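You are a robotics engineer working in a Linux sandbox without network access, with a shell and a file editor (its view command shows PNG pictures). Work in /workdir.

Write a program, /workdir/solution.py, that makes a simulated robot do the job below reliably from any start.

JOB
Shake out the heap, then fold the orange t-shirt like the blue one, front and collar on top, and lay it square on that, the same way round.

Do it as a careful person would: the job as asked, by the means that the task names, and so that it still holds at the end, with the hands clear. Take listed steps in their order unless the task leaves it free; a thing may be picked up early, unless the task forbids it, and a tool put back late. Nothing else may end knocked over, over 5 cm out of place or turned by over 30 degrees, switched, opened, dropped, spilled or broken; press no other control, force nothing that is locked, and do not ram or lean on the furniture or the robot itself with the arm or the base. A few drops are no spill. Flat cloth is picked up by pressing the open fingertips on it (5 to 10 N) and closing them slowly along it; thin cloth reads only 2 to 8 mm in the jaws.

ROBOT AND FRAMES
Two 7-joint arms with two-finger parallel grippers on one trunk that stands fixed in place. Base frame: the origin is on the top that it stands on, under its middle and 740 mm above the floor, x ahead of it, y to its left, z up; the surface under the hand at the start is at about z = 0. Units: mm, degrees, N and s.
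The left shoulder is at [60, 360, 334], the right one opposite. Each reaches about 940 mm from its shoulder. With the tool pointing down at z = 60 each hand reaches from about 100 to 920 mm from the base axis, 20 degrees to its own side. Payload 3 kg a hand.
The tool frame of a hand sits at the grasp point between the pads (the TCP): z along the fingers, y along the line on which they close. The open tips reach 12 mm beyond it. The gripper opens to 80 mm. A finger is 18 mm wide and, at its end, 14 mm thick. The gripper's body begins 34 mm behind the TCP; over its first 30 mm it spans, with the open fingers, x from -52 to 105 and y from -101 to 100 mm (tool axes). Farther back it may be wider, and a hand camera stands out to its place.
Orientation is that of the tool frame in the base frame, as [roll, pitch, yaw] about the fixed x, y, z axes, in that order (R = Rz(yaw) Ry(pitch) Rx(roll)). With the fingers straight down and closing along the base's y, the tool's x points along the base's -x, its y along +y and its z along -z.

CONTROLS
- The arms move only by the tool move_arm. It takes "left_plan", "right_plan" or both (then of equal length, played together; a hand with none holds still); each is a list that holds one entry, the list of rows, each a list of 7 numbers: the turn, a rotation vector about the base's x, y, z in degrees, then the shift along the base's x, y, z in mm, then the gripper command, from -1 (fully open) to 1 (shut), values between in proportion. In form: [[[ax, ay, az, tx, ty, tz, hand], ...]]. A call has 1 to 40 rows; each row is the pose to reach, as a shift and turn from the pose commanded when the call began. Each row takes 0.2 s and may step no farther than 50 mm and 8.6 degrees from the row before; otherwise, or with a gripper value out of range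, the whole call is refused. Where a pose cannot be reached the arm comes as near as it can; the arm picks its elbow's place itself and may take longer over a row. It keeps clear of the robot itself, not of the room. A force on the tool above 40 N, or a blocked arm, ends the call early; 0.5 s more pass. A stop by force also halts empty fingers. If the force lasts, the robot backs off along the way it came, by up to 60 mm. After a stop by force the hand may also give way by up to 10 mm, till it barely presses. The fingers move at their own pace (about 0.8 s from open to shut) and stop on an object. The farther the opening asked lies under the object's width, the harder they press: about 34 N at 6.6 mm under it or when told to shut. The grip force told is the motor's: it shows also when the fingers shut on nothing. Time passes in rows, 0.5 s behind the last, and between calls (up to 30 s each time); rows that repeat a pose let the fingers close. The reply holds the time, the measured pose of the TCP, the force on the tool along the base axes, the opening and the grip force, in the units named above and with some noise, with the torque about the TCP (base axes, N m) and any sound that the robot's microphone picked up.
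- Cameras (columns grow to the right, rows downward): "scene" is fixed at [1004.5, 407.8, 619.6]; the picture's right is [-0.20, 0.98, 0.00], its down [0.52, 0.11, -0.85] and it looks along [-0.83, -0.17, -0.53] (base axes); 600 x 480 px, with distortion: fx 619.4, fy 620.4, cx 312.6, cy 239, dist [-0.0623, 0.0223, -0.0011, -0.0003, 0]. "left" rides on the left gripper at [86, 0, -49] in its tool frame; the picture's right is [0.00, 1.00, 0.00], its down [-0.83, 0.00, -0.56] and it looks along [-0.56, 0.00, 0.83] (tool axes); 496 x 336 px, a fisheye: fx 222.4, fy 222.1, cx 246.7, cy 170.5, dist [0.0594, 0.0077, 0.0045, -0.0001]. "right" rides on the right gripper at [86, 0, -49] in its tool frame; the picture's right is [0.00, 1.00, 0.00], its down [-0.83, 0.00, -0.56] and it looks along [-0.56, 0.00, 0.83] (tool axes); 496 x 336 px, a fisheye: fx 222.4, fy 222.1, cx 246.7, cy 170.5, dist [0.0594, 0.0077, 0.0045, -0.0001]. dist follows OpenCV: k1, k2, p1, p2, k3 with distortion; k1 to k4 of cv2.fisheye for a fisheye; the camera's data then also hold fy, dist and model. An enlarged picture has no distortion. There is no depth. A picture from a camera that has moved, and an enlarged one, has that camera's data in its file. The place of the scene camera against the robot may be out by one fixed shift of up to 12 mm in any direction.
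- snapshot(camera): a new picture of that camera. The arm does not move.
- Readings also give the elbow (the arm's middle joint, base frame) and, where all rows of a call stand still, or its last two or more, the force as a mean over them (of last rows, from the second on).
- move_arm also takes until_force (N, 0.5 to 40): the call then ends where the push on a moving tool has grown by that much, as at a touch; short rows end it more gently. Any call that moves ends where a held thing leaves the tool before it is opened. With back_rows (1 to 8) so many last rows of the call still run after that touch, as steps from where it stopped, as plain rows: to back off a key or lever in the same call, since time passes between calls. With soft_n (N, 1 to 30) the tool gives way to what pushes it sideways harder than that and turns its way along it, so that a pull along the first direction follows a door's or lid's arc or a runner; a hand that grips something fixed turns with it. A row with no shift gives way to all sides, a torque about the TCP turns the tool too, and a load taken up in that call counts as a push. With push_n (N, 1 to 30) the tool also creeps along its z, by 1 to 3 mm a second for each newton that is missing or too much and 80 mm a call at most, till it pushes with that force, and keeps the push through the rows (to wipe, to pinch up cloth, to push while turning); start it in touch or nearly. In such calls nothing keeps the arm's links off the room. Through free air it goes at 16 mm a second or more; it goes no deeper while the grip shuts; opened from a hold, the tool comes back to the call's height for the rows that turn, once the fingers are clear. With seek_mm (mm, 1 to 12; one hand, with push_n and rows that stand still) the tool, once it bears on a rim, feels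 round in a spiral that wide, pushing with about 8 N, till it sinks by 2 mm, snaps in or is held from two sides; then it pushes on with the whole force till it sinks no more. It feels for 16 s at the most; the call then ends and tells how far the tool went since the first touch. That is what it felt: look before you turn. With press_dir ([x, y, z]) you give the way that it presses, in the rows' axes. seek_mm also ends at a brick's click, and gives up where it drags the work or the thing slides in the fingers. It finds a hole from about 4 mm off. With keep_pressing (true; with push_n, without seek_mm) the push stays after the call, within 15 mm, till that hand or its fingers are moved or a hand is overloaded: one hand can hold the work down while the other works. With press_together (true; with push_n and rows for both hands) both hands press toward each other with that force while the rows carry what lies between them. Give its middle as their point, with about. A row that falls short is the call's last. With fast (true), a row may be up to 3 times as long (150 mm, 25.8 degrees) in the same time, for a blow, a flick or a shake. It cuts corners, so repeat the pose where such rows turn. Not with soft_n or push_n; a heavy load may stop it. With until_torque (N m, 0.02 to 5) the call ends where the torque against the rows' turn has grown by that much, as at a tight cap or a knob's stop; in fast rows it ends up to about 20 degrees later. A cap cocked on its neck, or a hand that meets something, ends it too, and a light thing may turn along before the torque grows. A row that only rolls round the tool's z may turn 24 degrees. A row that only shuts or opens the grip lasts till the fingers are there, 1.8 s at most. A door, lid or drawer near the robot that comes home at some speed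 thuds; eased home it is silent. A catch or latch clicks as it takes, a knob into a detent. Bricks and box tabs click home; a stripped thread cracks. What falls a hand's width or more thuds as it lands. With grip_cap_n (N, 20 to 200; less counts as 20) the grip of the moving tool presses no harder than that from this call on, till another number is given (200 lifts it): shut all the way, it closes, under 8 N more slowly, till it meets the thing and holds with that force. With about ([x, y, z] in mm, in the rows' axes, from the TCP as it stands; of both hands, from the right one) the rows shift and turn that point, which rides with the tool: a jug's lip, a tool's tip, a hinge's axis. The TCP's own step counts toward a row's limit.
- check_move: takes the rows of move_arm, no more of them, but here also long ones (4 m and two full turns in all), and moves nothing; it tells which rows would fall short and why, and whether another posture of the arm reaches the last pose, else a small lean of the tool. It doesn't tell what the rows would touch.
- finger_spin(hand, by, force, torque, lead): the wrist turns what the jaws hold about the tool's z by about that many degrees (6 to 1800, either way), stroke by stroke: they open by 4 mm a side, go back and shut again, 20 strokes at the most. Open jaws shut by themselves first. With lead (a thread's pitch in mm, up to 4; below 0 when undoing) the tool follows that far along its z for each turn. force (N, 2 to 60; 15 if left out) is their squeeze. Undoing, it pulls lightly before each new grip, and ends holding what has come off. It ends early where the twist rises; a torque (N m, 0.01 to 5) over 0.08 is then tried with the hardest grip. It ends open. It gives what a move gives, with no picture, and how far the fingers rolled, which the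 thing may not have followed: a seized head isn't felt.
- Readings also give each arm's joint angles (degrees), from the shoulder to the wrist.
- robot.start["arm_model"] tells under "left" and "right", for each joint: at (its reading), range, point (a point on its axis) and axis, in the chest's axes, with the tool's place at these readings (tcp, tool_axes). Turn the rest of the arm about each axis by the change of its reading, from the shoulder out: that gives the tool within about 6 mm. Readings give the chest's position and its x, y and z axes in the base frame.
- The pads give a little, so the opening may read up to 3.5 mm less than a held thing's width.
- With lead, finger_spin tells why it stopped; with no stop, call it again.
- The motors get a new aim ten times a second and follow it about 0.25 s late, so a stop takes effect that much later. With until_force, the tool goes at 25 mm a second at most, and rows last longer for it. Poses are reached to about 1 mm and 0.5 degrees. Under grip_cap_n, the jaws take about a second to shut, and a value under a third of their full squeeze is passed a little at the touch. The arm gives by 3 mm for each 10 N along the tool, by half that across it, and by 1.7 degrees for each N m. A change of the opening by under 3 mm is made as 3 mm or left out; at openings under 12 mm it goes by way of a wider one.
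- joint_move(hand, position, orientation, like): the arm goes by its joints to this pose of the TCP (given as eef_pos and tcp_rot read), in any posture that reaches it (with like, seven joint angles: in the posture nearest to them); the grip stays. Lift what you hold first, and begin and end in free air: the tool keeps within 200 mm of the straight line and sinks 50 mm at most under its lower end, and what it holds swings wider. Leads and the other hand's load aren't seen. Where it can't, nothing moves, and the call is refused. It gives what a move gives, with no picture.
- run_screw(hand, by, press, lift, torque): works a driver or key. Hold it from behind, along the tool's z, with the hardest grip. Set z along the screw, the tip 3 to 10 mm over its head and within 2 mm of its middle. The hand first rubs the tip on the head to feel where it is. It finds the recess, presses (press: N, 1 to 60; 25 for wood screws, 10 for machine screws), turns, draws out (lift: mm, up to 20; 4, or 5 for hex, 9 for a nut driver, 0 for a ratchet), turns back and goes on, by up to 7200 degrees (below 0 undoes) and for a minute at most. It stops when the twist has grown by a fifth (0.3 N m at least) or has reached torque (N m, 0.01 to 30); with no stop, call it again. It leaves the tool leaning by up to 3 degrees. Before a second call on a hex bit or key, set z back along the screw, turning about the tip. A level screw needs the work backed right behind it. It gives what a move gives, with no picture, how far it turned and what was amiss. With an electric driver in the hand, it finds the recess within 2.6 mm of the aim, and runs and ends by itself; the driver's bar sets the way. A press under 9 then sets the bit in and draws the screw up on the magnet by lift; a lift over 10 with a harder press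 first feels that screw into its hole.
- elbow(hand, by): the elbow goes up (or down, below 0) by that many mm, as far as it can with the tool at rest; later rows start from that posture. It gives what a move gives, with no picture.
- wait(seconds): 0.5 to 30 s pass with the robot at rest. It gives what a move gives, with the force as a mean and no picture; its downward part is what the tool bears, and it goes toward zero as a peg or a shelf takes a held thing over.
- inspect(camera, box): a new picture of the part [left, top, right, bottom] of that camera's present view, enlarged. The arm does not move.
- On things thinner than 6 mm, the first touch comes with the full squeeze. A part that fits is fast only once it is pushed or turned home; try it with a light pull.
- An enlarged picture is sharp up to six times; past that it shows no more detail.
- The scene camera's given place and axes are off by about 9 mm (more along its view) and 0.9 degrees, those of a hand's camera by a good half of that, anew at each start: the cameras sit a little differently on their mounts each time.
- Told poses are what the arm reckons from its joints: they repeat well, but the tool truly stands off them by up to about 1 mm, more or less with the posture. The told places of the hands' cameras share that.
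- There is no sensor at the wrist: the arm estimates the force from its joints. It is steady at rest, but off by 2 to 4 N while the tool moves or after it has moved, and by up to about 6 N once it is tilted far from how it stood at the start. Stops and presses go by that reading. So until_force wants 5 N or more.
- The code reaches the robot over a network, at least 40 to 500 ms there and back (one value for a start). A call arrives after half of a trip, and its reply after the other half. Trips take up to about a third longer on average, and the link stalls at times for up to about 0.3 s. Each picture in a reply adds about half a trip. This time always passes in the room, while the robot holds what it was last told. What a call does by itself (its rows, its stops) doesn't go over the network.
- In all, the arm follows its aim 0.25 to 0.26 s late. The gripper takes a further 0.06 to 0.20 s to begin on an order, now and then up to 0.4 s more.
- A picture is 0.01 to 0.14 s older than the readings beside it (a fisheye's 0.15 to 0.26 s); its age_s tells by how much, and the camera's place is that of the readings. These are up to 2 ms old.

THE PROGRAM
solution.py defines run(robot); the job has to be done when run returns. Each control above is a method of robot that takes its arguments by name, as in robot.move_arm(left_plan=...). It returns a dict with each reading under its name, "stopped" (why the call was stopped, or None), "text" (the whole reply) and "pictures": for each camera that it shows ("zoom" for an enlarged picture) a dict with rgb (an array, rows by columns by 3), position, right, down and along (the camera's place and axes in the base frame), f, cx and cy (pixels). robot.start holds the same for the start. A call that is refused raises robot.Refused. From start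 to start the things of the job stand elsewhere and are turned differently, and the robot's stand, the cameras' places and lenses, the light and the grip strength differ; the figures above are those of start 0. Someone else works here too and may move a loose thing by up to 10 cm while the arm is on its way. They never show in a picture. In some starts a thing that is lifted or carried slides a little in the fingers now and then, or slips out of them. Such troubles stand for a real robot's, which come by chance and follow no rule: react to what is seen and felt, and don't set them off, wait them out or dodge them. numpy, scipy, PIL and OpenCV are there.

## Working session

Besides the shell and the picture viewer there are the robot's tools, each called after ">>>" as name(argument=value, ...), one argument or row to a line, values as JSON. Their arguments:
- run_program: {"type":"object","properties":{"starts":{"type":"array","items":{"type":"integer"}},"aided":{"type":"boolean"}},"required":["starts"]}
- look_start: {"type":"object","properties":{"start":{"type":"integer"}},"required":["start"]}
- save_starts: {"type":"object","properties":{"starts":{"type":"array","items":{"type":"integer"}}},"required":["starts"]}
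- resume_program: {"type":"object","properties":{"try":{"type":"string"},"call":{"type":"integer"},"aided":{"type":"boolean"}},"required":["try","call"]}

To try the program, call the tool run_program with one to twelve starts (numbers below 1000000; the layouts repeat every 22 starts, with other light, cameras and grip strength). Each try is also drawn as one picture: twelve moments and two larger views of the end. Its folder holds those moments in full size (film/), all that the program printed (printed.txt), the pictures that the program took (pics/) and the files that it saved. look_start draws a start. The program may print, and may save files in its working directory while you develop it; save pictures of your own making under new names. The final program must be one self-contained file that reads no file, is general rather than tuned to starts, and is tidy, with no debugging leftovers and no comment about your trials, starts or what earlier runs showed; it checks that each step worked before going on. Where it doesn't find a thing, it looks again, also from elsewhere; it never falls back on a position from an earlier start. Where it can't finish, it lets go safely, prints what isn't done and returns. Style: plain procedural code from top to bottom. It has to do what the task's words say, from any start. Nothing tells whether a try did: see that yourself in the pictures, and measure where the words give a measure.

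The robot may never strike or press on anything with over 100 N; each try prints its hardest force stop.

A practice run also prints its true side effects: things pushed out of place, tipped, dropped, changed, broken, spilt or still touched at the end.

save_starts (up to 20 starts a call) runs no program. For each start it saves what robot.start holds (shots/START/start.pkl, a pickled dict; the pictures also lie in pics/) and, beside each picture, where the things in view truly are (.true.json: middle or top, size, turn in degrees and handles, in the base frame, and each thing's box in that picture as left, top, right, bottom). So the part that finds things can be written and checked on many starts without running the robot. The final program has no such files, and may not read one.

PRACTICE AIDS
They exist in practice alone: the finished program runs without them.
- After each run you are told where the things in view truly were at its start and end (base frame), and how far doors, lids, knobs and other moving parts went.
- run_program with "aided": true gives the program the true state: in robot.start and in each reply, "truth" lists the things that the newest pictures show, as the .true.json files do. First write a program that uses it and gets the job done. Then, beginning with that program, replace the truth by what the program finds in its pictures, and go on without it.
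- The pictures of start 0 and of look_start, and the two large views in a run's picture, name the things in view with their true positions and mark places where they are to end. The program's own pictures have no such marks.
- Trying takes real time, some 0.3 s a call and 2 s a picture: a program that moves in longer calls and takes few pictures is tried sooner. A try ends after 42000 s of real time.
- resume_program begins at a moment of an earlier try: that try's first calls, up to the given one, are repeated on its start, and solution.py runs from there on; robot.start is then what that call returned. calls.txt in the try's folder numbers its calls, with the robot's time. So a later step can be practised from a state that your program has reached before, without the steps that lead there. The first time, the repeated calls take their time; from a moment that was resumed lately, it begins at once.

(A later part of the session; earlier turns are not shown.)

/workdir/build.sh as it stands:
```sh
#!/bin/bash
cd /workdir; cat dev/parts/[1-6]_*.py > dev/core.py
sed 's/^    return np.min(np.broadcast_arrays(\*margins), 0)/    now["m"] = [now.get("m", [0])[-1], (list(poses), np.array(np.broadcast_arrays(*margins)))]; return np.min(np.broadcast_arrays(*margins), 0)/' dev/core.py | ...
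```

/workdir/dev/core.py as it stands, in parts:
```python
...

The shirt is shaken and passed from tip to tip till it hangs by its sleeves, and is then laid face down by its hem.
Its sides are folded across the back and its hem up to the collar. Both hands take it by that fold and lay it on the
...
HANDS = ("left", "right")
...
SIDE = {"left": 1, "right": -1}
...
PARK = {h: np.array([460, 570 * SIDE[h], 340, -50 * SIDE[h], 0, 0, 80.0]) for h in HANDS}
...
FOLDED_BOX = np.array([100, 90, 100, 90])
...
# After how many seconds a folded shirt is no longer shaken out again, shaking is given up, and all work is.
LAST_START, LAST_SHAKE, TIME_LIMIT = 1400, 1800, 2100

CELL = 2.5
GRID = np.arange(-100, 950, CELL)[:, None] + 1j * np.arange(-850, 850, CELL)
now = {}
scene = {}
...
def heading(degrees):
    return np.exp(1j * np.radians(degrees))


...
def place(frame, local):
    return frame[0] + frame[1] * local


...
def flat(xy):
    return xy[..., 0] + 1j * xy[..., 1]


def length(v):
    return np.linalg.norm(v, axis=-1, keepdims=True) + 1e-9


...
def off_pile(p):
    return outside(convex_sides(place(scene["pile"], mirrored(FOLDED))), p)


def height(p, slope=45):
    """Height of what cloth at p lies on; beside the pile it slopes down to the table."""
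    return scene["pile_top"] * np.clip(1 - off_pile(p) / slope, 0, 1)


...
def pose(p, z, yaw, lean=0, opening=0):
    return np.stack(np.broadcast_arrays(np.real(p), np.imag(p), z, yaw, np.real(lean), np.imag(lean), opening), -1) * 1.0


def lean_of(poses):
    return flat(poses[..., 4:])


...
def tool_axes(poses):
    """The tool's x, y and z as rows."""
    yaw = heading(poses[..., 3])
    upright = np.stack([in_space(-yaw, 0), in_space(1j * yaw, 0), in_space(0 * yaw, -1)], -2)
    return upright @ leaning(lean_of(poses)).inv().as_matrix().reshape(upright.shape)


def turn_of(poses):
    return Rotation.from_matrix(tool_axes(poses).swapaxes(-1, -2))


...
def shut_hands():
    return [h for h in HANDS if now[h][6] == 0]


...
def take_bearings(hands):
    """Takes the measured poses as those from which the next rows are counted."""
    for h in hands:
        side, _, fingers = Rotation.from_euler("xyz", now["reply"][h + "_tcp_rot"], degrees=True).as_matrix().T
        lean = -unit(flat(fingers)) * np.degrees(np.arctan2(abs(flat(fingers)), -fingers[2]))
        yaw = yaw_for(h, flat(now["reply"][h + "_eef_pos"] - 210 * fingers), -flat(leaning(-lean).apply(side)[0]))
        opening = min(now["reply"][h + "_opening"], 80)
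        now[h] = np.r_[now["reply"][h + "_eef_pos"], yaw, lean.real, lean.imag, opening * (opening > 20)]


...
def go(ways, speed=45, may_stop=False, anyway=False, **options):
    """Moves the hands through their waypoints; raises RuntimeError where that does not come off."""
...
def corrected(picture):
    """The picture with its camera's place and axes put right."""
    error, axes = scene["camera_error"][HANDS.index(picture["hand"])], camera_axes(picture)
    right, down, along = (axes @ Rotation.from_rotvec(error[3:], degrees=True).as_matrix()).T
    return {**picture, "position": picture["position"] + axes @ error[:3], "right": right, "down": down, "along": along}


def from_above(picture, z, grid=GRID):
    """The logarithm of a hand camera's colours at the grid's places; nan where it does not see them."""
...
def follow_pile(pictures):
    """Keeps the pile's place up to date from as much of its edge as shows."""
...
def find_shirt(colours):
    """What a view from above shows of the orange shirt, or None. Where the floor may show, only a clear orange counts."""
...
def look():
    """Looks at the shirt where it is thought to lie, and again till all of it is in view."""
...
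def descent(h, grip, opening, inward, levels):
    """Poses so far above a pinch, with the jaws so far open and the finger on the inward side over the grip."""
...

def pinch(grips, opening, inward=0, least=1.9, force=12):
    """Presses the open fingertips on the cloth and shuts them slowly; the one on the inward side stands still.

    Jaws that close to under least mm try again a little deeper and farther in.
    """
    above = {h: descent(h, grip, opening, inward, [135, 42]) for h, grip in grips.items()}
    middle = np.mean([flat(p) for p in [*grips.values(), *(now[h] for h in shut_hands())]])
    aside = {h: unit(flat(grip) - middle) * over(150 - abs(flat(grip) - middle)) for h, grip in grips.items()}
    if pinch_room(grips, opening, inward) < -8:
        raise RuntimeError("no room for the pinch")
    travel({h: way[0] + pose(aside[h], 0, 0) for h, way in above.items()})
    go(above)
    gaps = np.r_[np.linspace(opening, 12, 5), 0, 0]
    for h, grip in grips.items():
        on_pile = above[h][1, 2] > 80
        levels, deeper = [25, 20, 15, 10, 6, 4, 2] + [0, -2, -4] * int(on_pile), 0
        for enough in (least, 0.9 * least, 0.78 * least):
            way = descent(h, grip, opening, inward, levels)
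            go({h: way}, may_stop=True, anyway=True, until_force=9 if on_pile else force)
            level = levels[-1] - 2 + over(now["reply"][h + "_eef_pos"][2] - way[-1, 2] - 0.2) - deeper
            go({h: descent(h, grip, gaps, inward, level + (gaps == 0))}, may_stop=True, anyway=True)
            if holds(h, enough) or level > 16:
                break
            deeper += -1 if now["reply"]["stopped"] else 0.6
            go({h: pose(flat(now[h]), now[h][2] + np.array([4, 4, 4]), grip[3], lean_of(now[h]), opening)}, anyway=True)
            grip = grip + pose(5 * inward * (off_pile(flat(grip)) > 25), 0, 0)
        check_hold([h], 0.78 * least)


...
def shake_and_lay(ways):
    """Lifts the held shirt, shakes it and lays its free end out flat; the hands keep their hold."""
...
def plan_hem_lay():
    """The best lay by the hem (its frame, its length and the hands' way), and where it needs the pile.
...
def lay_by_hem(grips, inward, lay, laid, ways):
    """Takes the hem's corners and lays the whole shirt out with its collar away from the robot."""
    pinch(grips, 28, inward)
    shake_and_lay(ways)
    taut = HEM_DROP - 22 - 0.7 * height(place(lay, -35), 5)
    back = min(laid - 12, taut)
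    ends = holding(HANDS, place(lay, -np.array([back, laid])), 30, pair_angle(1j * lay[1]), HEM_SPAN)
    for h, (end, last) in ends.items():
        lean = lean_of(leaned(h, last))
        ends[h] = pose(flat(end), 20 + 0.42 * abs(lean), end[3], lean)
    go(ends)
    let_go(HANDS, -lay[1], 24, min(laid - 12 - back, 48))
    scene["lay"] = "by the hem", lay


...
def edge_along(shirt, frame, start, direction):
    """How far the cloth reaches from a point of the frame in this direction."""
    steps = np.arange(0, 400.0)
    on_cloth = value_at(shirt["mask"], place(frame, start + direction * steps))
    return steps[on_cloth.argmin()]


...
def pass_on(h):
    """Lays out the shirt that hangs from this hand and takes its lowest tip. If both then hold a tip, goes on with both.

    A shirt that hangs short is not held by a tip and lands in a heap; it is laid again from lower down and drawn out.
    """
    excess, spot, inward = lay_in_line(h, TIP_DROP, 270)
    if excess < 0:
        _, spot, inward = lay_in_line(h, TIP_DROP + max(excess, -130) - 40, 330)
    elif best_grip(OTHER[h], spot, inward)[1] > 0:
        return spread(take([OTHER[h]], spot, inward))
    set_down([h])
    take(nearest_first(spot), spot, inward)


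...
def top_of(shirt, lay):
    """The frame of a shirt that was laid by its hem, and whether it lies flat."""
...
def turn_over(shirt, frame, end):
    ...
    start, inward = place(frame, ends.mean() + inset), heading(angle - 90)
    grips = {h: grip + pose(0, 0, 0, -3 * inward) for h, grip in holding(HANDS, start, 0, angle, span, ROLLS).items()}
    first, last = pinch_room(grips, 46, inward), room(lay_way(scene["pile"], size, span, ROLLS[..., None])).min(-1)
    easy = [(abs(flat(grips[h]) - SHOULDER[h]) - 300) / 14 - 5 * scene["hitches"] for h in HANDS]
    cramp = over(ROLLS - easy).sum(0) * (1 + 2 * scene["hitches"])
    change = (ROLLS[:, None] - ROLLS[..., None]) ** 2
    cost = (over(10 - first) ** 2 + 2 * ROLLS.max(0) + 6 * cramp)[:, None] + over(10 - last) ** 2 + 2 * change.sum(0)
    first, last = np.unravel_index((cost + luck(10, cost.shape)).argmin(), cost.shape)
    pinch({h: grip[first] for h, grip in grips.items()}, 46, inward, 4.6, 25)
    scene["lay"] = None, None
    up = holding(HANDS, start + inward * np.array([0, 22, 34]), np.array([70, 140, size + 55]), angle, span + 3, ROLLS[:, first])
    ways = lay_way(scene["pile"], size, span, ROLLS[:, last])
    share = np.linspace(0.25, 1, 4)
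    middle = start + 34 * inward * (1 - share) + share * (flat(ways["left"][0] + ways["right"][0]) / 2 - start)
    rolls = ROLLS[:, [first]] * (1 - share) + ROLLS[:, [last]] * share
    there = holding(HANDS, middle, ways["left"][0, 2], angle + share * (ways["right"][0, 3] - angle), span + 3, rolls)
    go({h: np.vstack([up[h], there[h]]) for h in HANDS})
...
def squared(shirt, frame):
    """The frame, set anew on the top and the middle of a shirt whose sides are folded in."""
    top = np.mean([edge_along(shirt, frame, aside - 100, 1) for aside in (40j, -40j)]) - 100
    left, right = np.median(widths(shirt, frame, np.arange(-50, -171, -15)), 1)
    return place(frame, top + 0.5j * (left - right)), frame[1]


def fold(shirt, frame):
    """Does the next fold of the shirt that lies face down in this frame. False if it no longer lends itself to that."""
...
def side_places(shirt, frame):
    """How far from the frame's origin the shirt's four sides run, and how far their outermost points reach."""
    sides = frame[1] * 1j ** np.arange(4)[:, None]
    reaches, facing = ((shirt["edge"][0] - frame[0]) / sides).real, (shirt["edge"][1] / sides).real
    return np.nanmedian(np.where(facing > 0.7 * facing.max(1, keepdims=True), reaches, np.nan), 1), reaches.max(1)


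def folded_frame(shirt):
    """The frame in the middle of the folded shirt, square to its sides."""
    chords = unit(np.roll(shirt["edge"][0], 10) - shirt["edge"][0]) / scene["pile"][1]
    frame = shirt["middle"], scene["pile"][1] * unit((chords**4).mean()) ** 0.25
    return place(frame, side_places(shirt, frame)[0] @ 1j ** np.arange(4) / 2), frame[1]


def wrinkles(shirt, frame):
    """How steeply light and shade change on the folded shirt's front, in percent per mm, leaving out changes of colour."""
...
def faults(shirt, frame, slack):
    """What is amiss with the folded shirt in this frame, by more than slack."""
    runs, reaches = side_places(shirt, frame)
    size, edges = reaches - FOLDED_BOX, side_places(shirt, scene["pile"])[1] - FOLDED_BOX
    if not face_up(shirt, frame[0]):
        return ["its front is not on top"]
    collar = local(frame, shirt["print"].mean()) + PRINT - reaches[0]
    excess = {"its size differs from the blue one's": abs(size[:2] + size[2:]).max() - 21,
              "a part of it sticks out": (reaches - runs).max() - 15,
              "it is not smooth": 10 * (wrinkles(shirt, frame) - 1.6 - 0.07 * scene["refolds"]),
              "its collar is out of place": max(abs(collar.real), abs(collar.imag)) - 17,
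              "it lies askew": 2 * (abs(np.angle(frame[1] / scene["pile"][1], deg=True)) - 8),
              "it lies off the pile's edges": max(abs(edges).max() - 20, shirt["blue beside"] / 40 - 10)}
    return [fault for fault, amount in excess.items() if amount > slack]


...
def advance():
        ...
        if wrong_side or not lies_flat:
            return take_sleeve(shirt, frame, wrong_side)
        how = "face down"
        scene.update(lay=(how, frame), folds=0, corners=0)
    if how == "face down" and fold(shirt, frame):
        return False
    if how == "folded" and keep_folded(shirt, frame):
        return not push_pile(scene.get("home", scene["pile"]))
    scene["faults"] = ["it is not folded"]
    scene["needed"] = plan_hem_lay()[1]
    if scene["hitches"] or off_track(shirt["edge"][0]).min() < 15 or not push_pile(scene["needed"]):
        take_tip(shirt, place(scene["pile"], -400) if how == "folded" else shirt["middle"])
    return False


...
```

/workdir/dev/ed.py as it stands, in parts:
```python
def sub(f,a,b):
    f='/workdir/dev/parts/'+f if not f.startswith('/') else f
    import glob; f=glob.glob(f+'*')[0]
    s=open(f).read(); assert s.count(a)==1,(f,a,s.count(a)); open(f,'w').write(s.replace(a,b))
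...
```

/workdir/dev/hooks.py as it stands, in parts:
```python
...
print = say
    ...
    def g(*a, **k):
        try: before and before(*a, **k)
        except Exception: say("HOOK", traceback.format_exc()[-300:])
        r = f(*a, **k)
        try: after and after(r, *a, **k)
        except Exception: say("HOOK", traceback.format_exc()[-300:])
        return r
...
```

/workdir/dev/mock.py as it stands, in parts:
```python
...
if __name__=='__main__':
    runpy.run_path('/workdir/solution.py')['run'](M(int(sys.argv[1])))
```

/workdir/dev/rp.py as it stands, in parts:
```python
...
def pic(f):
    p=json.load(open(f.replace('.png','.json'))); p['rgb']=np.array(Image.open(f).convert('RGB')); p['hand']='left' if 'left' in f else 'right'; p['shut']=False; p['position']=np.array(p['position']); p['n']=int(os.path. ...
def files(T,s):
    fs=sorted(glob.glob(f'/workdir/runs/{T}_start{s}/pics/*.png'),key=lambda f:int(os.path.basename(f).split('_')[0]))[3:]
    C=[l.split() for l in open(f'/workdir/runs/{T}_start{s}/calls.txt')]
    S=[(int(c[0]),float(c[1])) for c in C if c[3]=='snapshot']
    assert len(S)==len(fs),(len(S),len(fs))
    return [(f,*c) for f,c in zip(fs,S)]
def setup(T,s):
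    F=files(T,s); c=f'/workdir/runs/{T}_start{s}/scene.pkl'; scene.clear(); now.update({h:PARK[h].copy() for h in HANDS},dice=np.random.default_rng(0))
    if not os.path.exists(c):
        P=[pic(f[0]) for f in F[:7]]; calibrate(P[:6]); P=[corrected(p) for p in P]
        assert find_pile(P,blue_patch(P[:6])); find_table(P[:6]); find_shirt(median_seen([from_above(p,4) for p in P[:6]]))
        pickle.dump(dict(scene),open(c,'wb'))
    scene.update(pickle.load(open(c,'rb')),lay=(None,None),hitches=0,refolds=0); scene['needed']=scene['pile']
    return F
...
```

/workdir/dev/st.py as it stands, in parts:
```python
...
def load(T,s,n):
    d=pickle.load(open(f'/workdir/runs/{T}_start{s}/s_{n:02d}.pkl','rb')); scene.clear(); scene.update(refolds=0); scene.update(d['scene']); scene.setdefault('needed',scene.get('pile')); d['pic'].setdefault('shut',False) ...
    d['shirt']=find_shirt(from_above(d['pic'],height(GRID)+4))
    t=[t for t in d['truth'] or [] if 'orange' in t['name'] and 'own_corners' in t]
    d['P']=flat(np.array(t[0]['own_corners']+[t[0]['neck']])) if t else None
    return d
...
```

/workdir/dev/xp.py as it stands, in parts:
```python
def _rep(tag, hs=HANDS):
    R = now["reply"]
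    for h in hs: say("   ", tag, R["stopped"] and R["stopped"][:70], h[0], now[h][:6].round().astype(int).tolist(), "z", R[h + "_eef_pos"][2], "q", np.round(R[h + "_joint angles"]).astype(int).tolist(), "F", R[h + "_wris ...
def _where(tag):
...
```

```bash
cd /workdir && cat > /tmp/c.py <<'E'
exec(open('/workdir/dev/rp.py').read())
R=pickle.load(open('/tmp/pk.pkl','rb'))
L=sorted({(r['T'],r['s'],r['i']-3) for r in R})+[('075','1351',21),('075','1358',24),('075','1345',34),('075','1345',35),('075','1347',68),('075','1355',98),('075','1348',29)]
for T,s,i in L:
    F=files(T,s)
    if (T,s,i) in L[:-7] and F[i+2][1]!=F[i+1][1]+1: continue
    C=[l.split() for l in open(f'runs/{T}_start{s}/calls.txt')][F[i][1]-1:F[i+1][1]]
    print(s,i,'call',F[i][1],F[i][2],' '.join((b[3][0] if b[3]!='move_arm' else '')+f"{float(b[1])-float(a[1]):.1f}" for a,b in zip(C,C[1:]))[:170])
E
python3 /tmp/c.py; cat res.py | head -40
```

```text
1321 27 call 171 359.8 j3.4 j2.7 1.9 2.5 2.0 2.5 2.1 1.7 3.0 2.0 3.5 w1.1 s0.1
1322 23 call 150 303.3 j2.7 j2.8 1.8 2.5 2.0 2.4 2.5 4.5 w1.1 s0.1
1324 19 call 140 288.9 j3.8 j3.0 2.4 2.4 2.1 2.4 2.0 2.9 w1.1 s0.1
1325 17 call 122 264.2 j3.4 j3.3 2.4 2.6 2.5 2.9 2.1 4.2 w1.2 s0.2
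1328 19 call 129 272.8 j3.4 j2.9 1.7 2.5 2.1 2.6 2.1 2.5 2.9 2.1 2.9 w1.2 s0.2
1328 54 call 478 1037.2 j3.4 j2.5 2.6 2.6 2.0 2.6 2.1 3.1 w1.1 s0.2
1330 18 call 118 274.8 j3.3 j2.4 2.0 2.7 2.2 2.8 2.7 4.8 w1.3 s0.3
1331 27 call 201 476.6 j4.0 j3.0 1.9 2.7 2.3 2.8 2.3 3.9 w1.3 s0.4
1332 23 call 172 382.2 j3.3 j2.6 1.6 2.5 2.0 2.5 2.0 3.5 w1.1 s0.1
1334 42 call 332 745.9 j3.6 j3.1 2.4 2.7 2.2 1.4 3.1 2.1 1.4 3.1 2.1 2.7 2.2 3.9 w1.2 s0.3
1334 81 call 661 1517.2 j3.6 j4.0 2.7 2.7 2.1 3.1 2.2 3.9 w1.2 s0.3
1335 40 call 285 710.8 j3.7 j2.1 2.2 2.8 2.4 2.8 2.3 3.4 w1.5 s0.5
1338 19 call 147 317.1 j3.8 j2.9 1.7 2.7 2.1 2.6 2.6 3.7 w1.2 s0.2
1339 17 call 136 279.2 j3.1 j3.1 1.6 2.5 2.5 2.4 2.0 3.6 w1.1 s0.0
1342 19 call 142 310.9 j3.8 j3.2 1.6 2.5 2.5 2.5 2.1 3.6 w1.1 s0.1
1345 116 call 881 2043.0 j3.5 j3.1 2.7 2.6 2.2 2.2 2.1 3.8 w1.2 s0.3
1347 17 call 124 312.8 j4.1 j3.2 3.1 2.9 2.4 2.9 2.4 4.0 w1.5 s0.5
1347 44 call 353 909.2 j3.8 j3.5 2.9 2.9 2.4 2.9 2.8 4.0 w1.5 s0.5
1347 69 call 580 1507.7 j3.6 j3.5 2.0 2.9 2.5 2.8 2.4 4.6 w1.5 s0.5
1348 30 call 222 499.7 j3.6 j3.3 2.5 2.6 2.1 3.0 1.1 1.4 2.7 2.2 4.5 w1.3 s0.2
1349 19 call 135 306.6 j3.7 j4.1 2.0 2.5 2.2 2.6 2.1 3.7 w1.3 s0.2
1350 18 call 131 273.1 j3.4 j2.2 2.5 2.5 2.1 2.4 2.1 1.2 2.9 2.0 2.8 w1.1 s0.1
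1351 46 call 360 779.4 j3.2 j2.0 1.8 2.7 2.0 2.5 2.1 2.9 w1.1 s0.2
1351 62 call 509 1108.3 j3.2 j2.8 2.0 2.5 2.0 2.6 2.0 3.0 w1.2 s0.1
1351 78 call 659 1440.9 j3.2 j2.4 1.8 2.5 2.5 2.5 2.1 3.4 w1.1 s0.1
1355 17 call 121 265.9 j3.4 j3.8 2.1 2.5 2.0 2.5 2.0 4.4 w1.2 s0.1
1355 122 call 938 2068.0 j3.5 j2.8 1.6 2.5 2.0 2.6 2.5 3.3 w1.1 s0.2
1358 25 call 198 493.8 j4.3 j2.3 2.7 2.9 2.4 1.6 3.2 2.4 2.9 2.3 1.5 3.2 2.4 3.0 w1.4 s0.5
1358 82 call 661 1702.1 j4.3 j2.6 3.1 2.8 2.4 2.8 2.4 3.6 w1.5 s0.4
1359 22 call 141 279.1 j2.5 j2.7 1.7 2.4 2.0 2.4 2.0 4.0 w1.1 s0.0
1362 40 call 275 598.7 j4.0 j3.0 1.7 2.6 2.1 2.6 2.6 2.9 w1.3 s0.2
1363 22 call 156 320.8 j3.6 j2.8 1.6 2.5 2.0 2.5 2.0 3.6 w1.0 s0.1
1351 21 call 141 298.0 j3.3 j2.0 2.4 2.7 2.0 2.5 2.0 1.7 3.0 2.0 1.4 3.0 2.0 1.2 w1.1 1.4 1.4 1.8 1.3 j3.0 j2.8 w1.2 s0.1
1358 24 call 172 432.2 j4.3 j2.7 2.1 2.8 2.4 1.6 3.2 2.4 2.9 2.9 2.1 3.2 2.3 2.1 3.2 2.4 1.6 w1.4 1.8 1.6 j3.5 2.1 1.6 j3.5 w1.5 s0.4
1345 34 call 244 571.4 j4.3 j3.2 2.5 2.6 2.1 1.4 3.0 2.1 1.4 3.0 2.2 1.8 w1.3 1.5 1.4 1.5 1.4 j3.1 j3.1 w1.2 s0.3
1345 35 call 265 615.8 j4.2 j3.1 1.8 2.6 2.7 1.9 3.0 2.2 1.3 3.1 2.6 1.3 w1.3 1.7 1.4 1.6 1.3 j3.4 j3.1 w1.3 s0.2
1347 68 call 557 1451.0 j4.8 j3.7 2.8 2.8 2.5 2.9 2.5 1.5 3.3 2.4 2.1 3.3 2.4 1.7 w1.5 2.0 2.4 2.0 1.7 j2.4 j4.0 w1.4 s0.6
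1355 98 call 708 1535.9 j3.5 j2.8 1.6 2.6 2.0 2.5 2.0 1.7 3.0 2.2 1.2 3.0 2.0 1.7 w1.1 1.5 0.7 j3.0 3.0 3.5 3.4 j3.9 w1.1 s0.1
1348 29 call 206 466.9 j3.4 j3.3 2.3 2.7 2.6 1.4 2.2 w1.2 1.8 1.4 2.0 1.4 j2.7 j3.0 w1.2 s0.2
# res.py try:start:L ... [-- extra.py] : builds solution.py that resumes at those looks; prints the call numbers
import sys,pickle,re,subprocess,numpy as np,json,glob
args=sys.argv[1:]; extra=args[args.index('--')+1:] if '--' in args else []; args=args[:args.index('--')] if extra else args
S={}
for a in args:
    t,st,L=a.split(':'); d=f'runs/{t}_start{st}'; s=pickle.load(open(f'{d}/s_{int(L):02d}.pkl','rb'))
    l=[l for l in open(d+'/log.txt') if l.startswith(f'L{L} ')][0]; c=int(re.search(r'c=(\d+)',l)[1])-1
    calls={int(x.split()[0]):x.split() for x in open(d+'/calls.txt')}; off=s.get('call0',0); c+=off
    assert calls[c][3]=='wait',calls[c]
    cam=json.load(open(sorted(glob.glob(f'runs/*_start{st}/pics/000_scene.json')+glob.glob(f'shots/{int(st)%22}/pics/*scene.json'))[0]))
    S[float(calls[c][1])]={'scene':s['scene'],'last':s['last'],'call':c,'cam':{k:cam[k] for k in('position','right','down','along','f','cx','cy')}}
    print(f'{t}_start{st} call {c}')
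open('/tmp/res_snip.py','w').write(f'''
_S = pickle.loads({pickle.dumps(S)!r})
def run(robot):
    s = _S[min(_S, key=lambda t: abs(t - robot.start["time"]))]
    robot = _Spy(robot); _V.update(call0=s["call"], last=s["last"], scenecam=s["cam"], film=True, tag="resumed")
    scene.update(s["scene"]); now.update(robot=robot, reply=robot.start, dice=np.random.default_rng(0)); take_bearings(HANDS)
    try:
        experiment()
    except Exception: say(traceback.format_exc()[-900:])
    say("end", _t(), f"real={{time.time()-_T0:.0f}}")
def experiment():
    while not advance(): pass
def again(z=540):
    """the look at which the try was resumed"""
    h = min(HANDS, key=lambda h: abs(flat(now[h]) - scene["shirt"]))
    picture = corrected(snap([h])[0]); follow_pile([picture])
    sh = find_shirt(from_above(picture, height(scene["shirt"]) + 18 if scene["lay"][0] == "folded" else height(GRID) + 4))
    _after_look(sh, scene["shirt"])
    return sh
''')
subprocess.run(['./build.sh','/tmp/res_snip.py']+extra)
```

```bash
cd /workdir && cat dev/ed.py | head -20; cat > /tmp/e.py <<'E'
exec(open('/workdir/dev/ed.py').read())
sub('4_','''            go({h: descent(h, grip, gaps, inward, level + (gaps == 0))}, may_stop=True, anyway=True)
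''','''            closing = descent(h, grip, gaps, inward, level + (gaps == 0))
            go({h: closing}, may_stop=True, anyway=True)
''')
sub('4_','''            go({h: pose(flat(now[h]), now[h][2] + np.array([4, 4, 4]), grip[3], lean_of(now[h]), opening)}, anyway=True)
''','''            go({h: closing[[3, 0, 0]] + pose(0, 4, 0)}, anyway=True)
''')
sub('5_','''    if excess < 0:
''','''    if excess < -15:
''')
sub('5_','''    pinch(grips, 28, inward)
    shake_and_lay(ways)
''','''    pinch(grips, 28, inward)
    scene.setdefault("home", scene["pile"])
    shake_and_lay(ways)
''')
sub('1_','1400, 1800, 2100','2000, 3500, 4000')
sub('6_','- 1.6 - 0.07 * scene["refolds"]','- 1.7 - 0.2 * scene["refolds"]')
E
python3 /tmp/e.py; ./build.sh; cp dev/core.py solution.py
cat > dev/res2.py <<'E'
# res2.py start hemlook striplook halflook : scene for resuming a hook-less run at its clamp -> /tmp/pre_<start>.py
exec(open('/workdir/dev/rp.py').read())
import zlib
s,n0,n1,n2=sys.argv[1],*map(int,sys.argv[2:5]); F=setup('075',s); scene['home']=scene['pile']
for i in range(6,n2+1):
    if not((F[i+1][1]==F[i][1]+1) or F[i-1][1]==F[i][1]-1):
        follow_pile([corrected(pic(F[i][0]))])
    if i==n0-1: (lay,laid,_),scene['needed']=plan_hem_lay()
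see=lambda i:find_shirt(from_above(corrected(pic(F[i][0])),height(GRID)+4))
fr=squared(see(n1),top_of(see(n0),lay)[0]); sh=see(n2)
scene.update(lay=('face down',fr),folds=3,corners=0,faults=['it is not folded'],shirt=sh['middle'])
cam=json.load(open(f'/workdir/runs/075_start{s}/pics/000_scene.json'))
open(f'/tmp/pre_{s}.py','w').write(f"\nimport pickle, zlib, time, traceback\n_S, _SH, _CAM = pickle.loads(zlib.decompress({zlib.compress(pickle.dumps((dict(scene),{'mask':sh['mask']},cam)))!r}))\n")
def pinch(g,o,inw,*a):
    for h in g: print(h,g[h].round(1),'inset',edge_along(sh,(flat(g[h]),inw),0,-1),'side',[edge_along(sh,(flat(g[h]),inw),t,1j*SIDE[h]) for t in (7,-15,-28)],'gap',round(off_pile(flat(g[h])+14*inw)),np.round(lean_of(g[h])/heading(g[h][3]),1))
    sys.exit()
fold(sh,fr)
E
for a in "1351 18 20 21" "1358 21 23 24" "1347 65 67 68" "1355 95 97 98" "1345 31 33 34" "1350 14 17 18"; do echo $a; python3 dev/res2.py $a; done; grep -n "def _shot" -A10 dev/hooks.py
```

```text
def sub(f,a,b):
    f='/workdir/dev/parts/'+f if not f.startswith('/') else f
    import glob; f=glob.glob(f+'*')[0]
    s=open(f).read(); assert s.count(a)==1,(f,a,s.count(a)); open(f,'w').write(s.replace(a,b))
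def between(f,a,b,new):
    import glob; f=glob.glob('/workdir/dev/parts/'+f+'*')[0]
    s=open(f).read(); assert s.count(a)==1,(a,s.count(a)); i=s.index(a); j=s.index(b,i+1) if b else len(s); open(f,'w').write(s[:i]+new+s[j:])
1534 dev/core.py
1351 18 20 21
left [355.2 161.8  22.  -65.8  -3.6   0.6   0. ] inset 35.0 side [np.float64(21.0), np.float64(20.0), np.float64(18.0)] gap 33 (-2-3j)
right [411.9  35.9  22.  114.2   3.8 -15.8   0. ] inset 34.0 side [np.float64(22.0), np.float64(21.0), np.float64(18.0)] gap 20 (-16+3j)
1358 21 23 24
left [461.5 123.6  22.  -67.5  -6.6   8.1   0. ] inset 33.0 side [np.float64(18.0), np.float64(15.0), np.float64(12.0)] gap 35 (-10-3j)
right [512.3   0.9  22.  112.5   1.1 -10.4   0. ] inset 31.0 side [np.float64(19.0), np.float64(16.0), np.float64(10.0)] gap 20 (-10+3j)
1347 65 67 68
left [381.3  63.   22.  -92.5  -2.6  10.1   0. ] inset 38.0 side [np.float64(19.0), np.float64(16.0), np.float64(15.0)] gap 49 (-10-3j)
right [375.6 -64.9  22.   87.5  -3.4  -9.9   0. ] inset 37.0 side [np.float64(19.0), np.float64(18.0), np.float64(16.0)] gap 42 (-10+3j)
1355 95 97 98
left [447.3  81.   22.  -84.2  -4.    9.6   0. ] inset 34.0 side [np.float64(15.0), np.float64(15.0), np.float64(9.0)] gap 22 (-10-3j)
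right [459.8 -42.3  22.   95.8  -2.  -10.3   0. ] inset 39.0 side [np.float64(15.0), np.float64(15.0), np.float64(12.0)] gap 41 (-10+3j)
1345 31 33 34
left [343.5  60.8  22.  -95.9  -2.   10.3   0. ] inset 35.0 side [np.float64(24.0), np.float64(17.0), np.float64(11.0)] gap 30 (-10-3j)
right [330.8 -63.1  22.   84.1  -4.   -9.6   0. ] inset 38.0 side [np.float64(21.0), np.float64(18.0), np.float64(14.0)] gap 46 (-10+3j)
1350 14 17 18
left [376.2 164.2  22.  -58.3  -5.7   3.5   0. ] inset 39.0 side [np.float64(19.0), np.float64(18.0), np.float64(17.0)] gap 50 (-6-3j)
right [443.5  55.2  22.  121.7   5.9 -15.2   0. ] inset 35.0 side [np.float64(18.0), np.float64(16.0), np.float64(17.0)] gap 43 (-16+3j)
103:def _shot(tag):
104-    if _MOCK or not _V.get("film"): return
105-    p = np.mean([now[h][:3] for h in shut_hands()], 0) - [0, 0, 120] if shut_hands() else in_space(scene["shirt"], 40)
106-    c = _V["scenecam"]; x, y, d = (p - c["position"]) @ camera_axes(c); r = min(c["f"] * (200 if shut_hands() else 160) / abs(d), 299)
107-    u, v = np.clip(c["cx"] + c["f"] * x / d, r, 600 - r), np.clip(c["cy"] + c["f"] * y / d, min(r, 240), 480 - min(r, 240))
108-    try: z = now["robot"].inspect(camera="scene", box=[max(0, int(u - r)), max(0, int(v - r)), min(600, int(u + r)), min(480, int(v + r))])["pictures"]["zoom"]["rgb"]
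109-    except now["robot"].Refused: return
110-    _V["k"] = _V.get("k", 0) + 1; cv2.imwrite(f"x_{_V['k']:02d}{tag}.png", z[..., ::-1])
111-def _after_push(r, goal):
112-    if r: _V["tag"] = "pushed"; _V["pile"] = 0; say("   pushed", _t(), "goal", _f(goal), "thought", _f(scene["pile"]), _hands(HANDS))
113-_wrap("push_pile", _after_push)
```

```bash
cd /workdir && cat > dev/xr.py <<'E'

_T0 = time.time(); _K = [0]
_go, _pinch = go, pinch
def go(ways, *a, **k):
    try: _go(ways, *a, **k)
    finally:
        R = now["reply"]
        for h in ways:
            ax = tool_axes(now[h])
            print(f"  t={R['time']:.1f} r={time.time()-_T0:.0f} {h[0]} zc {now[h][2]:.1f} z {R[h+'_eef_pos'][2]} F {(ax @ R[h+'_wrist_force']).round(1)} T {(ax @ R[h+'_torque']).round(2)} op {R[h+'_opening']} {R['stopped'] or ''}"[:220])
def shot(h, tag):
    _K[0] += 1; cv2.imwrite(f"x_{_K[0]:02d}{tag}.png", now["robot"].snapshot(camera=h)["pictures"][h]["rgb"][..., ::-1])
class Done(Exception): pass
def run(robot):
    scene.update(_S); now.update(robot=robot, reply=robot.start, dice=np.random.default_rng(0)); take_bearings(HANDS)
    print({h: now[h].round(1) for h in HANDS}, [robot.start[h + "_opening"] for h in HANDS])
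    try:
        fold(_SH, scene["lay"][1]); after()
    except Done: pass
    except Exception: print(traceback.format_exc()[-900:])
def after(): pass
def real_pinch(grips, *a):
    """the real pinch for the hands that are still open, without its approach"""
    global travel, go
    t, g = travel, go
    def skip(*a, **k):
        global go
        go = g
    travel, go = (lambda *a: None), skip
    try: _pinch({h: p for h, p in grips.items() if h not in shut_hands()}, *a)
    finally: travel = t
E
cat > /tmp/x1.py <<'E'
def pinch(grips, opening, inward, *a):
    global go
    g = go
    def go(ways, *a, **k):
        g(ways, *a, **k); shot("right", "")
    try: real_pinch(grips, opening, inward, *a)
    except RuntimeError as e: print(e)
    raise Done
E
cat dev/core.py /tmp/pre_1351.py dev/xr.py /tmp/x1.py > solution.py
cat > dev/dummy.py <<'E'
# runs solution.py's resume harness against a dummy robot
import sys,os; os.chdir('/tmp'); exec(open('/workdir/solution.py').read())
class Got(Exception): pass
scene.update(_S); now.update({h:PARK[h].copy() for h in HANDS},dice=np.random.default_rng(0)); _p=pinch
def pinch(*a): raise Got(*a)
try: fold(_SH,scene['lay'][1])
except Got as g: G,o,inw=g.args[:3]
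pinch=_p
Q={'left':descent('left',G['left'],0,inw,0)[0] if len(sys.argv)<2 else descent('left',G['left'],o,inw,42)[0],'right':descent('right',G['right'],o,inw,42)[0]}
P={h:[Q[h][:3].copy(),turn_of(Q[h]),Q[h][6]] for h in HANDS}
class R:
    class Refused(Exception): pass
    def rep():
        r={'stopped':None,'time':100}
        for h in HANDS: r.update({h+'_eef_pos':P[h][0].round(1),h+'_opening':max(P[h][2],float(os.environ.get('OP',3))),h+'_tcp_rot':P[h][1].as_euler('xyz',degrees=True),h+'_wrist_force':np.zeros(3),h+'_torque':np.zeros(3)})
        return r
    def move_arm(fast=False,until_force=None,push_n=None,**pl):
        for k,rows in pl.items():
            h=k[:-5]; rows=np.array(rows[0]); assert 1<=len(rows)<=40 and abs(rows[:,6]).max()<=1
            d=np.diff(np.vstack([np.zeros(7),rows]),axis=0); r=Rotation.from_rotvec(np.vstack([np.zeros(3),rows[:,:3]]),degrees=True)
            assert length(d[:,3:6]).max()<=50*(1+2*fast) and np.degrees((r[1:]*r[:-1].inv()).magnitude()).max()<=8.6*(1+2*fast)
            P[h]=[P[h][0]+rows[-1,3:6],r[-1]*P[h][1],40*(1-rows[-1,6])]
        return R.rep()
    def joint_move(hand,position,like,orientation): P[hand][:2]=np.array(position),Rotation.from_euler('xyz',orientation,degrees=True); return R.rep()
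    def wait(seconds): return R.rep()
    def snapshot(camera): return {'pictures':{camera:{'rgb':np.zeros((9,9,3),'u1')}}}
R.start=R.rep(); run(R)
E
python3 dev/dummy.py
```

```text
{'left': array([355.2, 161.8,  14.4, -65.8,  -3.6,   0.6,   0. ]), 'right': array([390.9,  26.4,  59.4, 114.2,   3.8, -15.8,  46. ])} [3.0, np.float64(46.0)]
  t=100.0 r=0 r zc 19.4 z 19.4 F [0. 0. 0.] T [0. 0. 0.] op 46.0 
  t=100.0 r=0 r zc 17.2 z 17.2 F [0. 0. 0.] T [0. 0. 0.] op 3.0 
  t=100.0 r=0 r zc 21.4 z 21.4 F [0. 0. 0.] T [0. 0. 0.] op 46.0 
  t=100.0 r=0 r zc 19.4 z 19.4 F [0. 0. 0.] T [0. 0. 0.] op 46.0 
  t=100.0 r=0 r zc 16.6 z 16.6 F [0. 0. 0.] T [0. 0. 0.] op 3.0 
  t=100.0 r=0 r zc 20.8 z 20.8 F [0. 0. 0.] T [0. 0. 0.] op 46.0 
  t=100.0 r=0 r zc 19.4 z 19.4 F [0. 0. 0.] T [0. 0. 0.] op 46.0 
  t=100.0 r=0 r zc 16.0 z 16.0 F [0. 0. 0.] T [0. 0. 0.] op 3.0 
  t=100.0 r=0 r zc 20.2 z 20.2 F [0. 0. 0.] T [0. 0. 0.] op 46.0 
the right hand holds no cloth
```

>>> resume_program(
  try="075_start1351",
  call=146,
)

```text
start 1351: the program ran to its end; ended at 322 s after 10 calls; force stops 0; side effects: toddler pile was pushed out of place; toddler tee is still touched; picture: runs/076_start1351/film.png
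truly, at the start (base frame, mm): orange t-shirt middle [316.0, 286.0, 33.0], its own corners (two of the hem, then the upper outer ends) [[266.0, 194.0, 3.0], [336.0, 249.0, 1.0], [415.0, 276.0, 4.0], [227.0, 332.0, 1.0]], the middle of its top edge [358.0, 378.0, 11.0], 23% lying open; folded blue t-shirt middle [419.0, 40.0, 30.0], turned 118.0 degrees; folded yellow t-shirt middle [419.0, 36.0, 10.0], turned 115.0 degrees
truly, at the end (base frame, mm): orange t-shirt middle [424.0, 116.0, 35.0], its own corners (two of the hem, then the upper outer ends) [[519.0, 125.0, 49.0], [472.0, 192.0, 58.0], [426.0, 122.0, 56.0], [427.0, 118.0, 65.0]], the middle of its top edge [507.0, 139.0, 42.0], 22% lying open; folded yellow t-shirt middle [513.0, 141.0, 10.0], turned 122.0 degrees; folded blue t-shirt middle [512.0, 146.0, 30.0], turned 125.0 degrees
{'left': array([355.1, 160.8,  18.9, -65.2,  -3.8,   0.8,   0. ]), 'right': array([391.2,  25.8,  60.2, 114.1,   3.9, -15.8,  46.2])} [6.1, 46.2]
  t=313.0 r=1756 r zc 19.4 z 20.3 F [ 0.7  0.  -4.6] T [-0.02 -0.29 -0.03] op 46.0 
  t=315.2 r=1797 r zc 17.9 z 19.8 F [-1.2  2.4 -5.6] T [0.08 0.09 0.12] op 4.6 
  t=316.6 r=1829 r zc 22.1 z 22.2 F [ 1.4 -0.7 -1.2] T [-0.08 -0.27 -0.08] op 46.0 
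  t=319.4 r=1882 r zc 19.4 z 20.1 F [-0.3 -0.5 -4.3] T [-0.21 -0.24 -0.19] op 46.0 
  t=321.6 r=1923 r zc 17.1 z 19.3 F [-0.6  2.9 -8.7] T [ 0.1  -0.18  0.01] op 6.9
```

```bash
cd /workdir; ls runs/076_start1351; python3 -c "
import cv2,glob,numpy as np
ims=[cv2.resize(cv2.imread(f)[130:336,110:390],None,fx=1.85,fy=1.85,interpolation=cv2.INTER_CUBIC) for f in sorted(glob.glob('runs/076_start1351/x_*.png'))]
ims+=[0*ims[0]]*(-len(ims)%3)
cv2.imwrite('/tmp/m.png',np.vstack([np.hstack(ims[i:i+3]) for i in range(0,len(ims),3)]))"
```

```text
calls.txt
film
film.png
pics
printed.txt
solution.py
x_01.png
x_02.png
x_03.png
x_04.png
x_05.png
```

View /tmp/m.png

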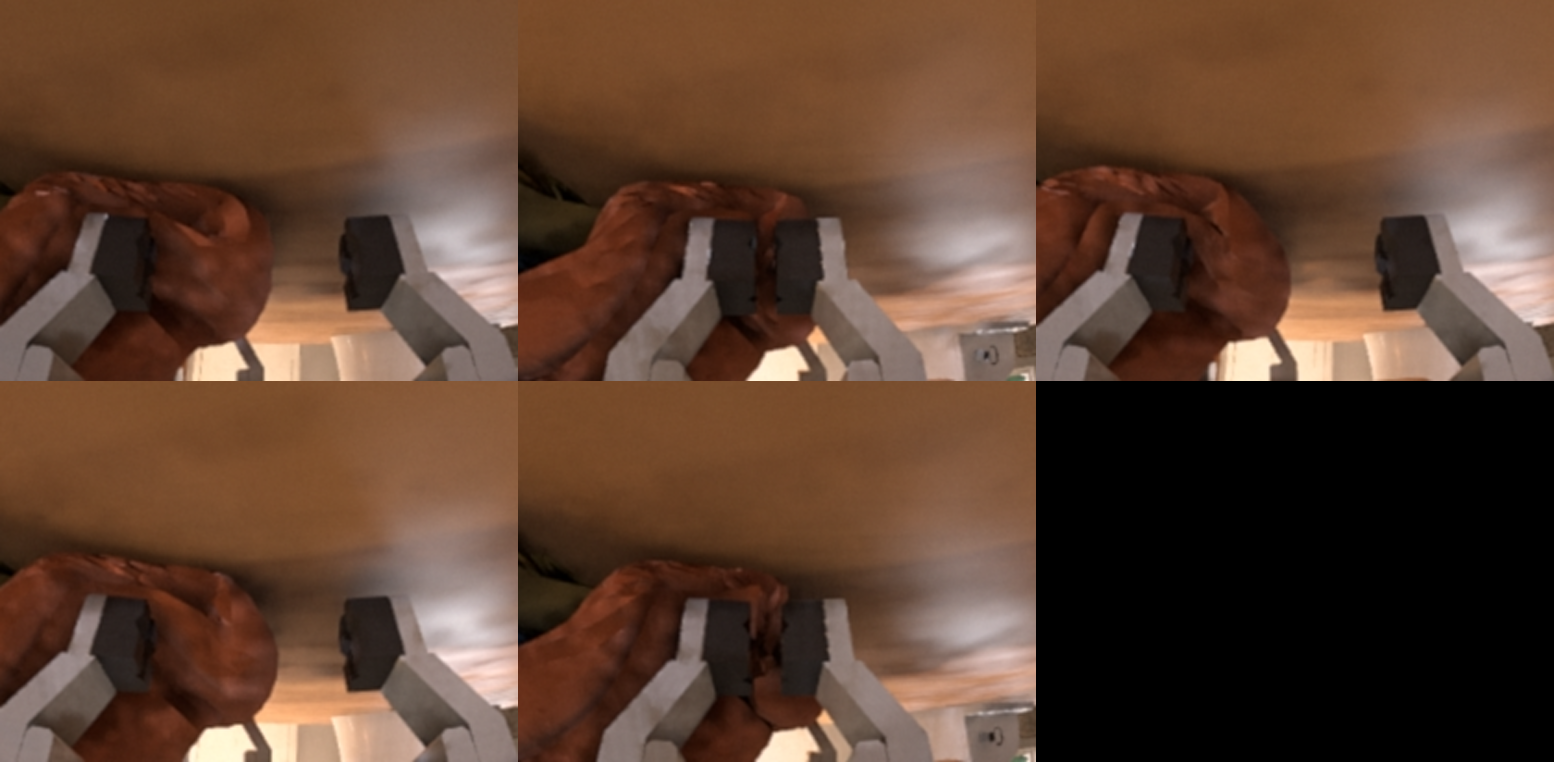

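```bash
cd /workdir && cat > /tmp/e.py <<'E'
exec(open('/workdir/dev/ed.py').read())
sub('4_','def pinch(grips, opening, inward=0, least=1.9, force=12):','def pinch(grips, opening, inward=0, least=1.9, force=12, depth=0):')
sub('4_','+ [0, -2, -4] * int(on_pile), 0','+ [0, -2, -4] * int(on_pile), depth')
sub('4_','deeper += -1 if now["reply"]["stopped"] else 0.6','deeper = deeper - 1 if now["reply"]["stopped"] else min(deeper + 0.6, 2)')
sub('6_','46, inward, 4.6, 25)','46, inward, least=4.6, force=25, depth=1.1)')
E
python3 /tmp/e.py; ./build.sh
sed -i 's/^def real_pinch(grips, \*a):/def real_pinch(grips, *a, **kw):/; s/if h not in shut_hands()}, \*a)/if h not in shut_hands()}, *a, **kw)/' dev/xr.py
cat > /tmp/x2.py <<'E'
pinch = real_pinch
def after():
    sh = look(); fr = folded_frame(sh); runs, reaches = side_places(sh, fr)
    print('size', (reaches[:2] + reaches[2:]).round(), 'jut', (reaches - runs).round(), 'wr', wrinkles(sh, fr), 'edges', (side_places(sh, scene["pile"])[1] - FOLDED_BOX).round(), 'askew', np.angle(fr[1] / scene["pile"][1], deg=True), faults(sh, fr, 0))
    k = (np.arange(400) - 200) * 0.75; g = place(scene["pile"], -k[:, None] - 1j * k); c = (g - GRID[0, 0]) / CELL
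    im = cv2.remap(np.nan_to_num(sh["colours"]), c.imag.astype("f4"), c.real.astype("f4"), cv2.INTER_CUBIC)
    cv2.imwrite("z.png", np.clip(np.exp(im) * 1.4, 0, 255).astype("u1")[..., ::-1])
E
cat dev/core.py /tmp/pre_1351.py dev/xr.py /tmp/x2.py > solution.py; OP=7 python3 dev/dummy.py | tail -12
```

```text
1534 dev/core.pyTraceback (most recent call last):
  File "/workdir/dev/dummy.py", line 6, in <module>
    try: fold(_SH,scene['lay'][1])
         ~~~~^^^^^^^^^^^^^^^^^^^^^
  File "<string>", line 1408, in fold
  File "<string>", line 1370, in turn_over
TypeError: pinch() got an unexpected keyword argument 'least'
```

```bash
cd /workdir && sed -i 's/^def pinch(\*a): raise/def pinch(*a,**k): raise/' dev/dummy.py && python3 - <<'E'
s=open('/workdir/dev/dummy.py').read()
s=s.replace("{'rgb':np.zeros((9,9,3),'u1')}","PIC").replace("class Got","import glob,json\nf=sorted(glob.glob('/workdir/runs/075_start1351/pics/*.png'),key=lambda f:int(os.path.basename(f).split('_')[0]))[3+49]; PIC=json.load(open(f.replace('.png','.json'))); PIC['rgb']=cv2.imread(f)[...,::-1]; PIC['position']=np.array(PIC['position'])\nclass Got",1)
open('/workdir/dev/dummy.py','w').write(s)
E
OP=7 python3 dev/dummy.py | tail -14
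```

```text
{'left': array([355.2, 161.8,  14.4, -65.8,  -3.6,   0.6,   0. ]), 'right': array([390.9,  26.4,  59.4, 114.2,   3.8, -15.8,  46. ])} [7.0, np.float64(46.0)]
  t=100.0 r=0 r zc 19.4 z 19.4 F [0. 0. 0.] T [0. 0. 0.] op 46.0 
  t=100.0 r=0 r zc 16.1 z 16.1 F [0. 0. 0.] T [0. 0. 0.] op 7.0 
  t=100.0 r=0 l zc 257.0 z 257.0 F [0. 0. 0.] T [0. 0. 0.] op 7.0 
  t=100.0 r=0 r zc 257.0 z 257.0 F [0. 0. 0.] T [0. 0. 0.] op 7.0 
  t=100.0 r=0 l zc 90.8 z 90.8 F [0. 0. 0.] T [0. 0. 0.] op 7.0 
  t=100.0 r=0 r zc 90.8 z 90.8 F [0. 0. 0.] T [0. 0. 0.] op 7.0 
  t=100.0 r=0 l zc 90.8 z 90.8 F [0. 0. 0.] T [0. 0. 0.] op 15.0 
  t=100.0 r=0 r zc 90.8 z 90.8 F [0. 0. 0.] T [0. 0. 0.] op 15.0 
  t=100.0 r=0 l zc 200.8 z 200.8 F [0. 0. 0.] T [0. 0. 0.] op 50.0 
  t=100.0 r=0 r zc 200.8 z 200.8 F [0. 0. 0.] T [0. 0. 0.] op 50.0 
size [201. 177.] jut [ 8.  7.  5. 10.] wr 2.287547 edges [-22.  -9.  37.  10.] askew 12.021253927565878 ['it is not smooth', 'it lies askew', "it lies off the pile's edges"]
```

>>> resume_program(
  try="075_start1351",
  call=146,
)

```text
start 1351: the program ran to its end; ended at 344 s after 16 calls; force stops 0; side effects: toddler pile was pushed out of place; picture: runs/077_start1351/film.png
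truly, at the start (base frame, mm): orange t-shirt middle [316.0, 286.0, 33.0], its own corners (two of the hem, then the upper outer ends) [[266.0, 194.0, 3.0], [336.0, 249.0, 1.0], [415.0, 276.0, 4.0], [227.0, 332.0, 1.0]], the middle of its top edge [358.0, 378.0, 11.0], 23% lying open; folded blue t-shirt middle [419.0, 40.0, 30.0], turned 118.0 degrees; folded yellow t-shirt middle [419.0, 36.0, 10.0], turned 115.0 degrees
truly, at the end (base frame, mm): orange t-shirt middle [522.0, 152.0, 57.0], its own corners (two of the hem, then the upper outer ends) [[482.0, 59.0, 49.0], [450.0, 185.0, 45.0], [488.0, 134.0, 62.0], [488.0, 135.0, 48.0]], the middle of its top edge [441.0, 75.0, 42.0], 29% lying open; folded blue t-shirt middle [511.0, 145.0, 30.0], turned 124.0 degrees
{'left': array([355.1, 160.8,  18.9, -65.2,  -3.8,   0.8,   0. ]), 'right': array([391.2,  25.8,  60.2, 114.1,   3.9, -15.8,  46.2])} [6.1, 46.2]
  t=313.0 r=77 r zc 19.4 z 20.3 F [ 0.7  0.  -4.6] T [-0.02 -0.29 -0.03] op 46.0 
  t=315.0 r=112 r zc 16.8 z 19.1 F [-1.3  2.4 -7.4] T [-0.16  0.07 -0.04] op 4.6 
  t=316.2 r=132 r zc 21.0 z 20.6 F [ 1.  -0.6 -1.9] T [-0.21 -0.17 -0.12] op 46.0 
  t=318.9 r=176 r zc 19.4 z 20.5 F [-1.2 -0.4 -4.1] T [-0.   -0.08  0.05] op 45.9 
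  t=321.4 r=228 r zc 16.4 z 19.1 F [-0.9  2.2 -7.5] T [ 0.08 -0.23  0.02] op 5.0 
  t=324.2 r=272 l zc 257.0 z 255.2 F [ 1.6 -0.8 -0.4] T [-0.16 -0.17 -0.05] op 6.0 
  t=324.2 r=272 r zc 257.0 z 257.0 F [ 1.2 -0.9  0.4] T [-0.13 -0.13 -0.09] op 4.6 
  t=328.3 r=328 l zc 90.8 z 88.9 F [-2.2 -1.4  0.9] T [-0.25  0.11 -0.06] op 5.4 
  t=328.3 r=328 r zc 90.8 z 90.4 F [1.4 0.2 0.6] T [-0.1  -0.12 -0.02] op 4.3 
  t=333.9 r=390 l zc 90.8 z 88.8 F [-2.  -0.9  0.9] T [-0.2   0.11 -0.08] op 15.4 
  t=333.9 r=390 r zc 90.8 z 90.6 F [ 1.3 -0.4  0.7] T [-0.1  -0.1   0.01] op 15.4 
  t=336.0 r=405 l zc 200.8 z 199.4 F [ 0.8 -0.4  1.2] T [-0.17 -0.17 -0.03] op 50.4 
  t=336.0 r=405 r zc 200.8 z 200.2 F [ 2.1 -0.1  0.1] T [-0.14 -0.25 -0.22] op 50.4 
size [211. 189.] jut [ 6.  5. 13. 11.] wr 2.287148 edges [ 4. 12.  8.  5.] askew 5.789032882523007 ['it is not smooth']
```

View /workdir/runs/077_start1351/z.png

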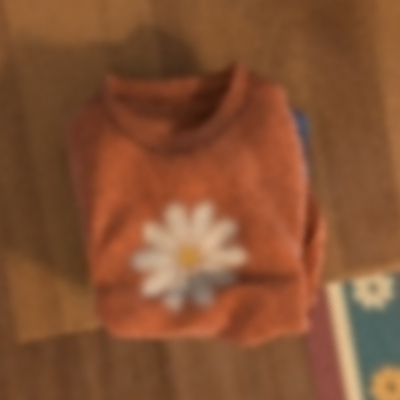

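```bash
cd /workdir && cp dev/core.py solution.py; python3 -c "
from PIL import Image
a=Image.open('runs/077_start1351/film.png'); print(a.size); w,h=a.size
a.crop((0,h-int(w*0.4)-10,w,h)).save('/tmp/m.png')"
```

```text
(1280, 1000)
```

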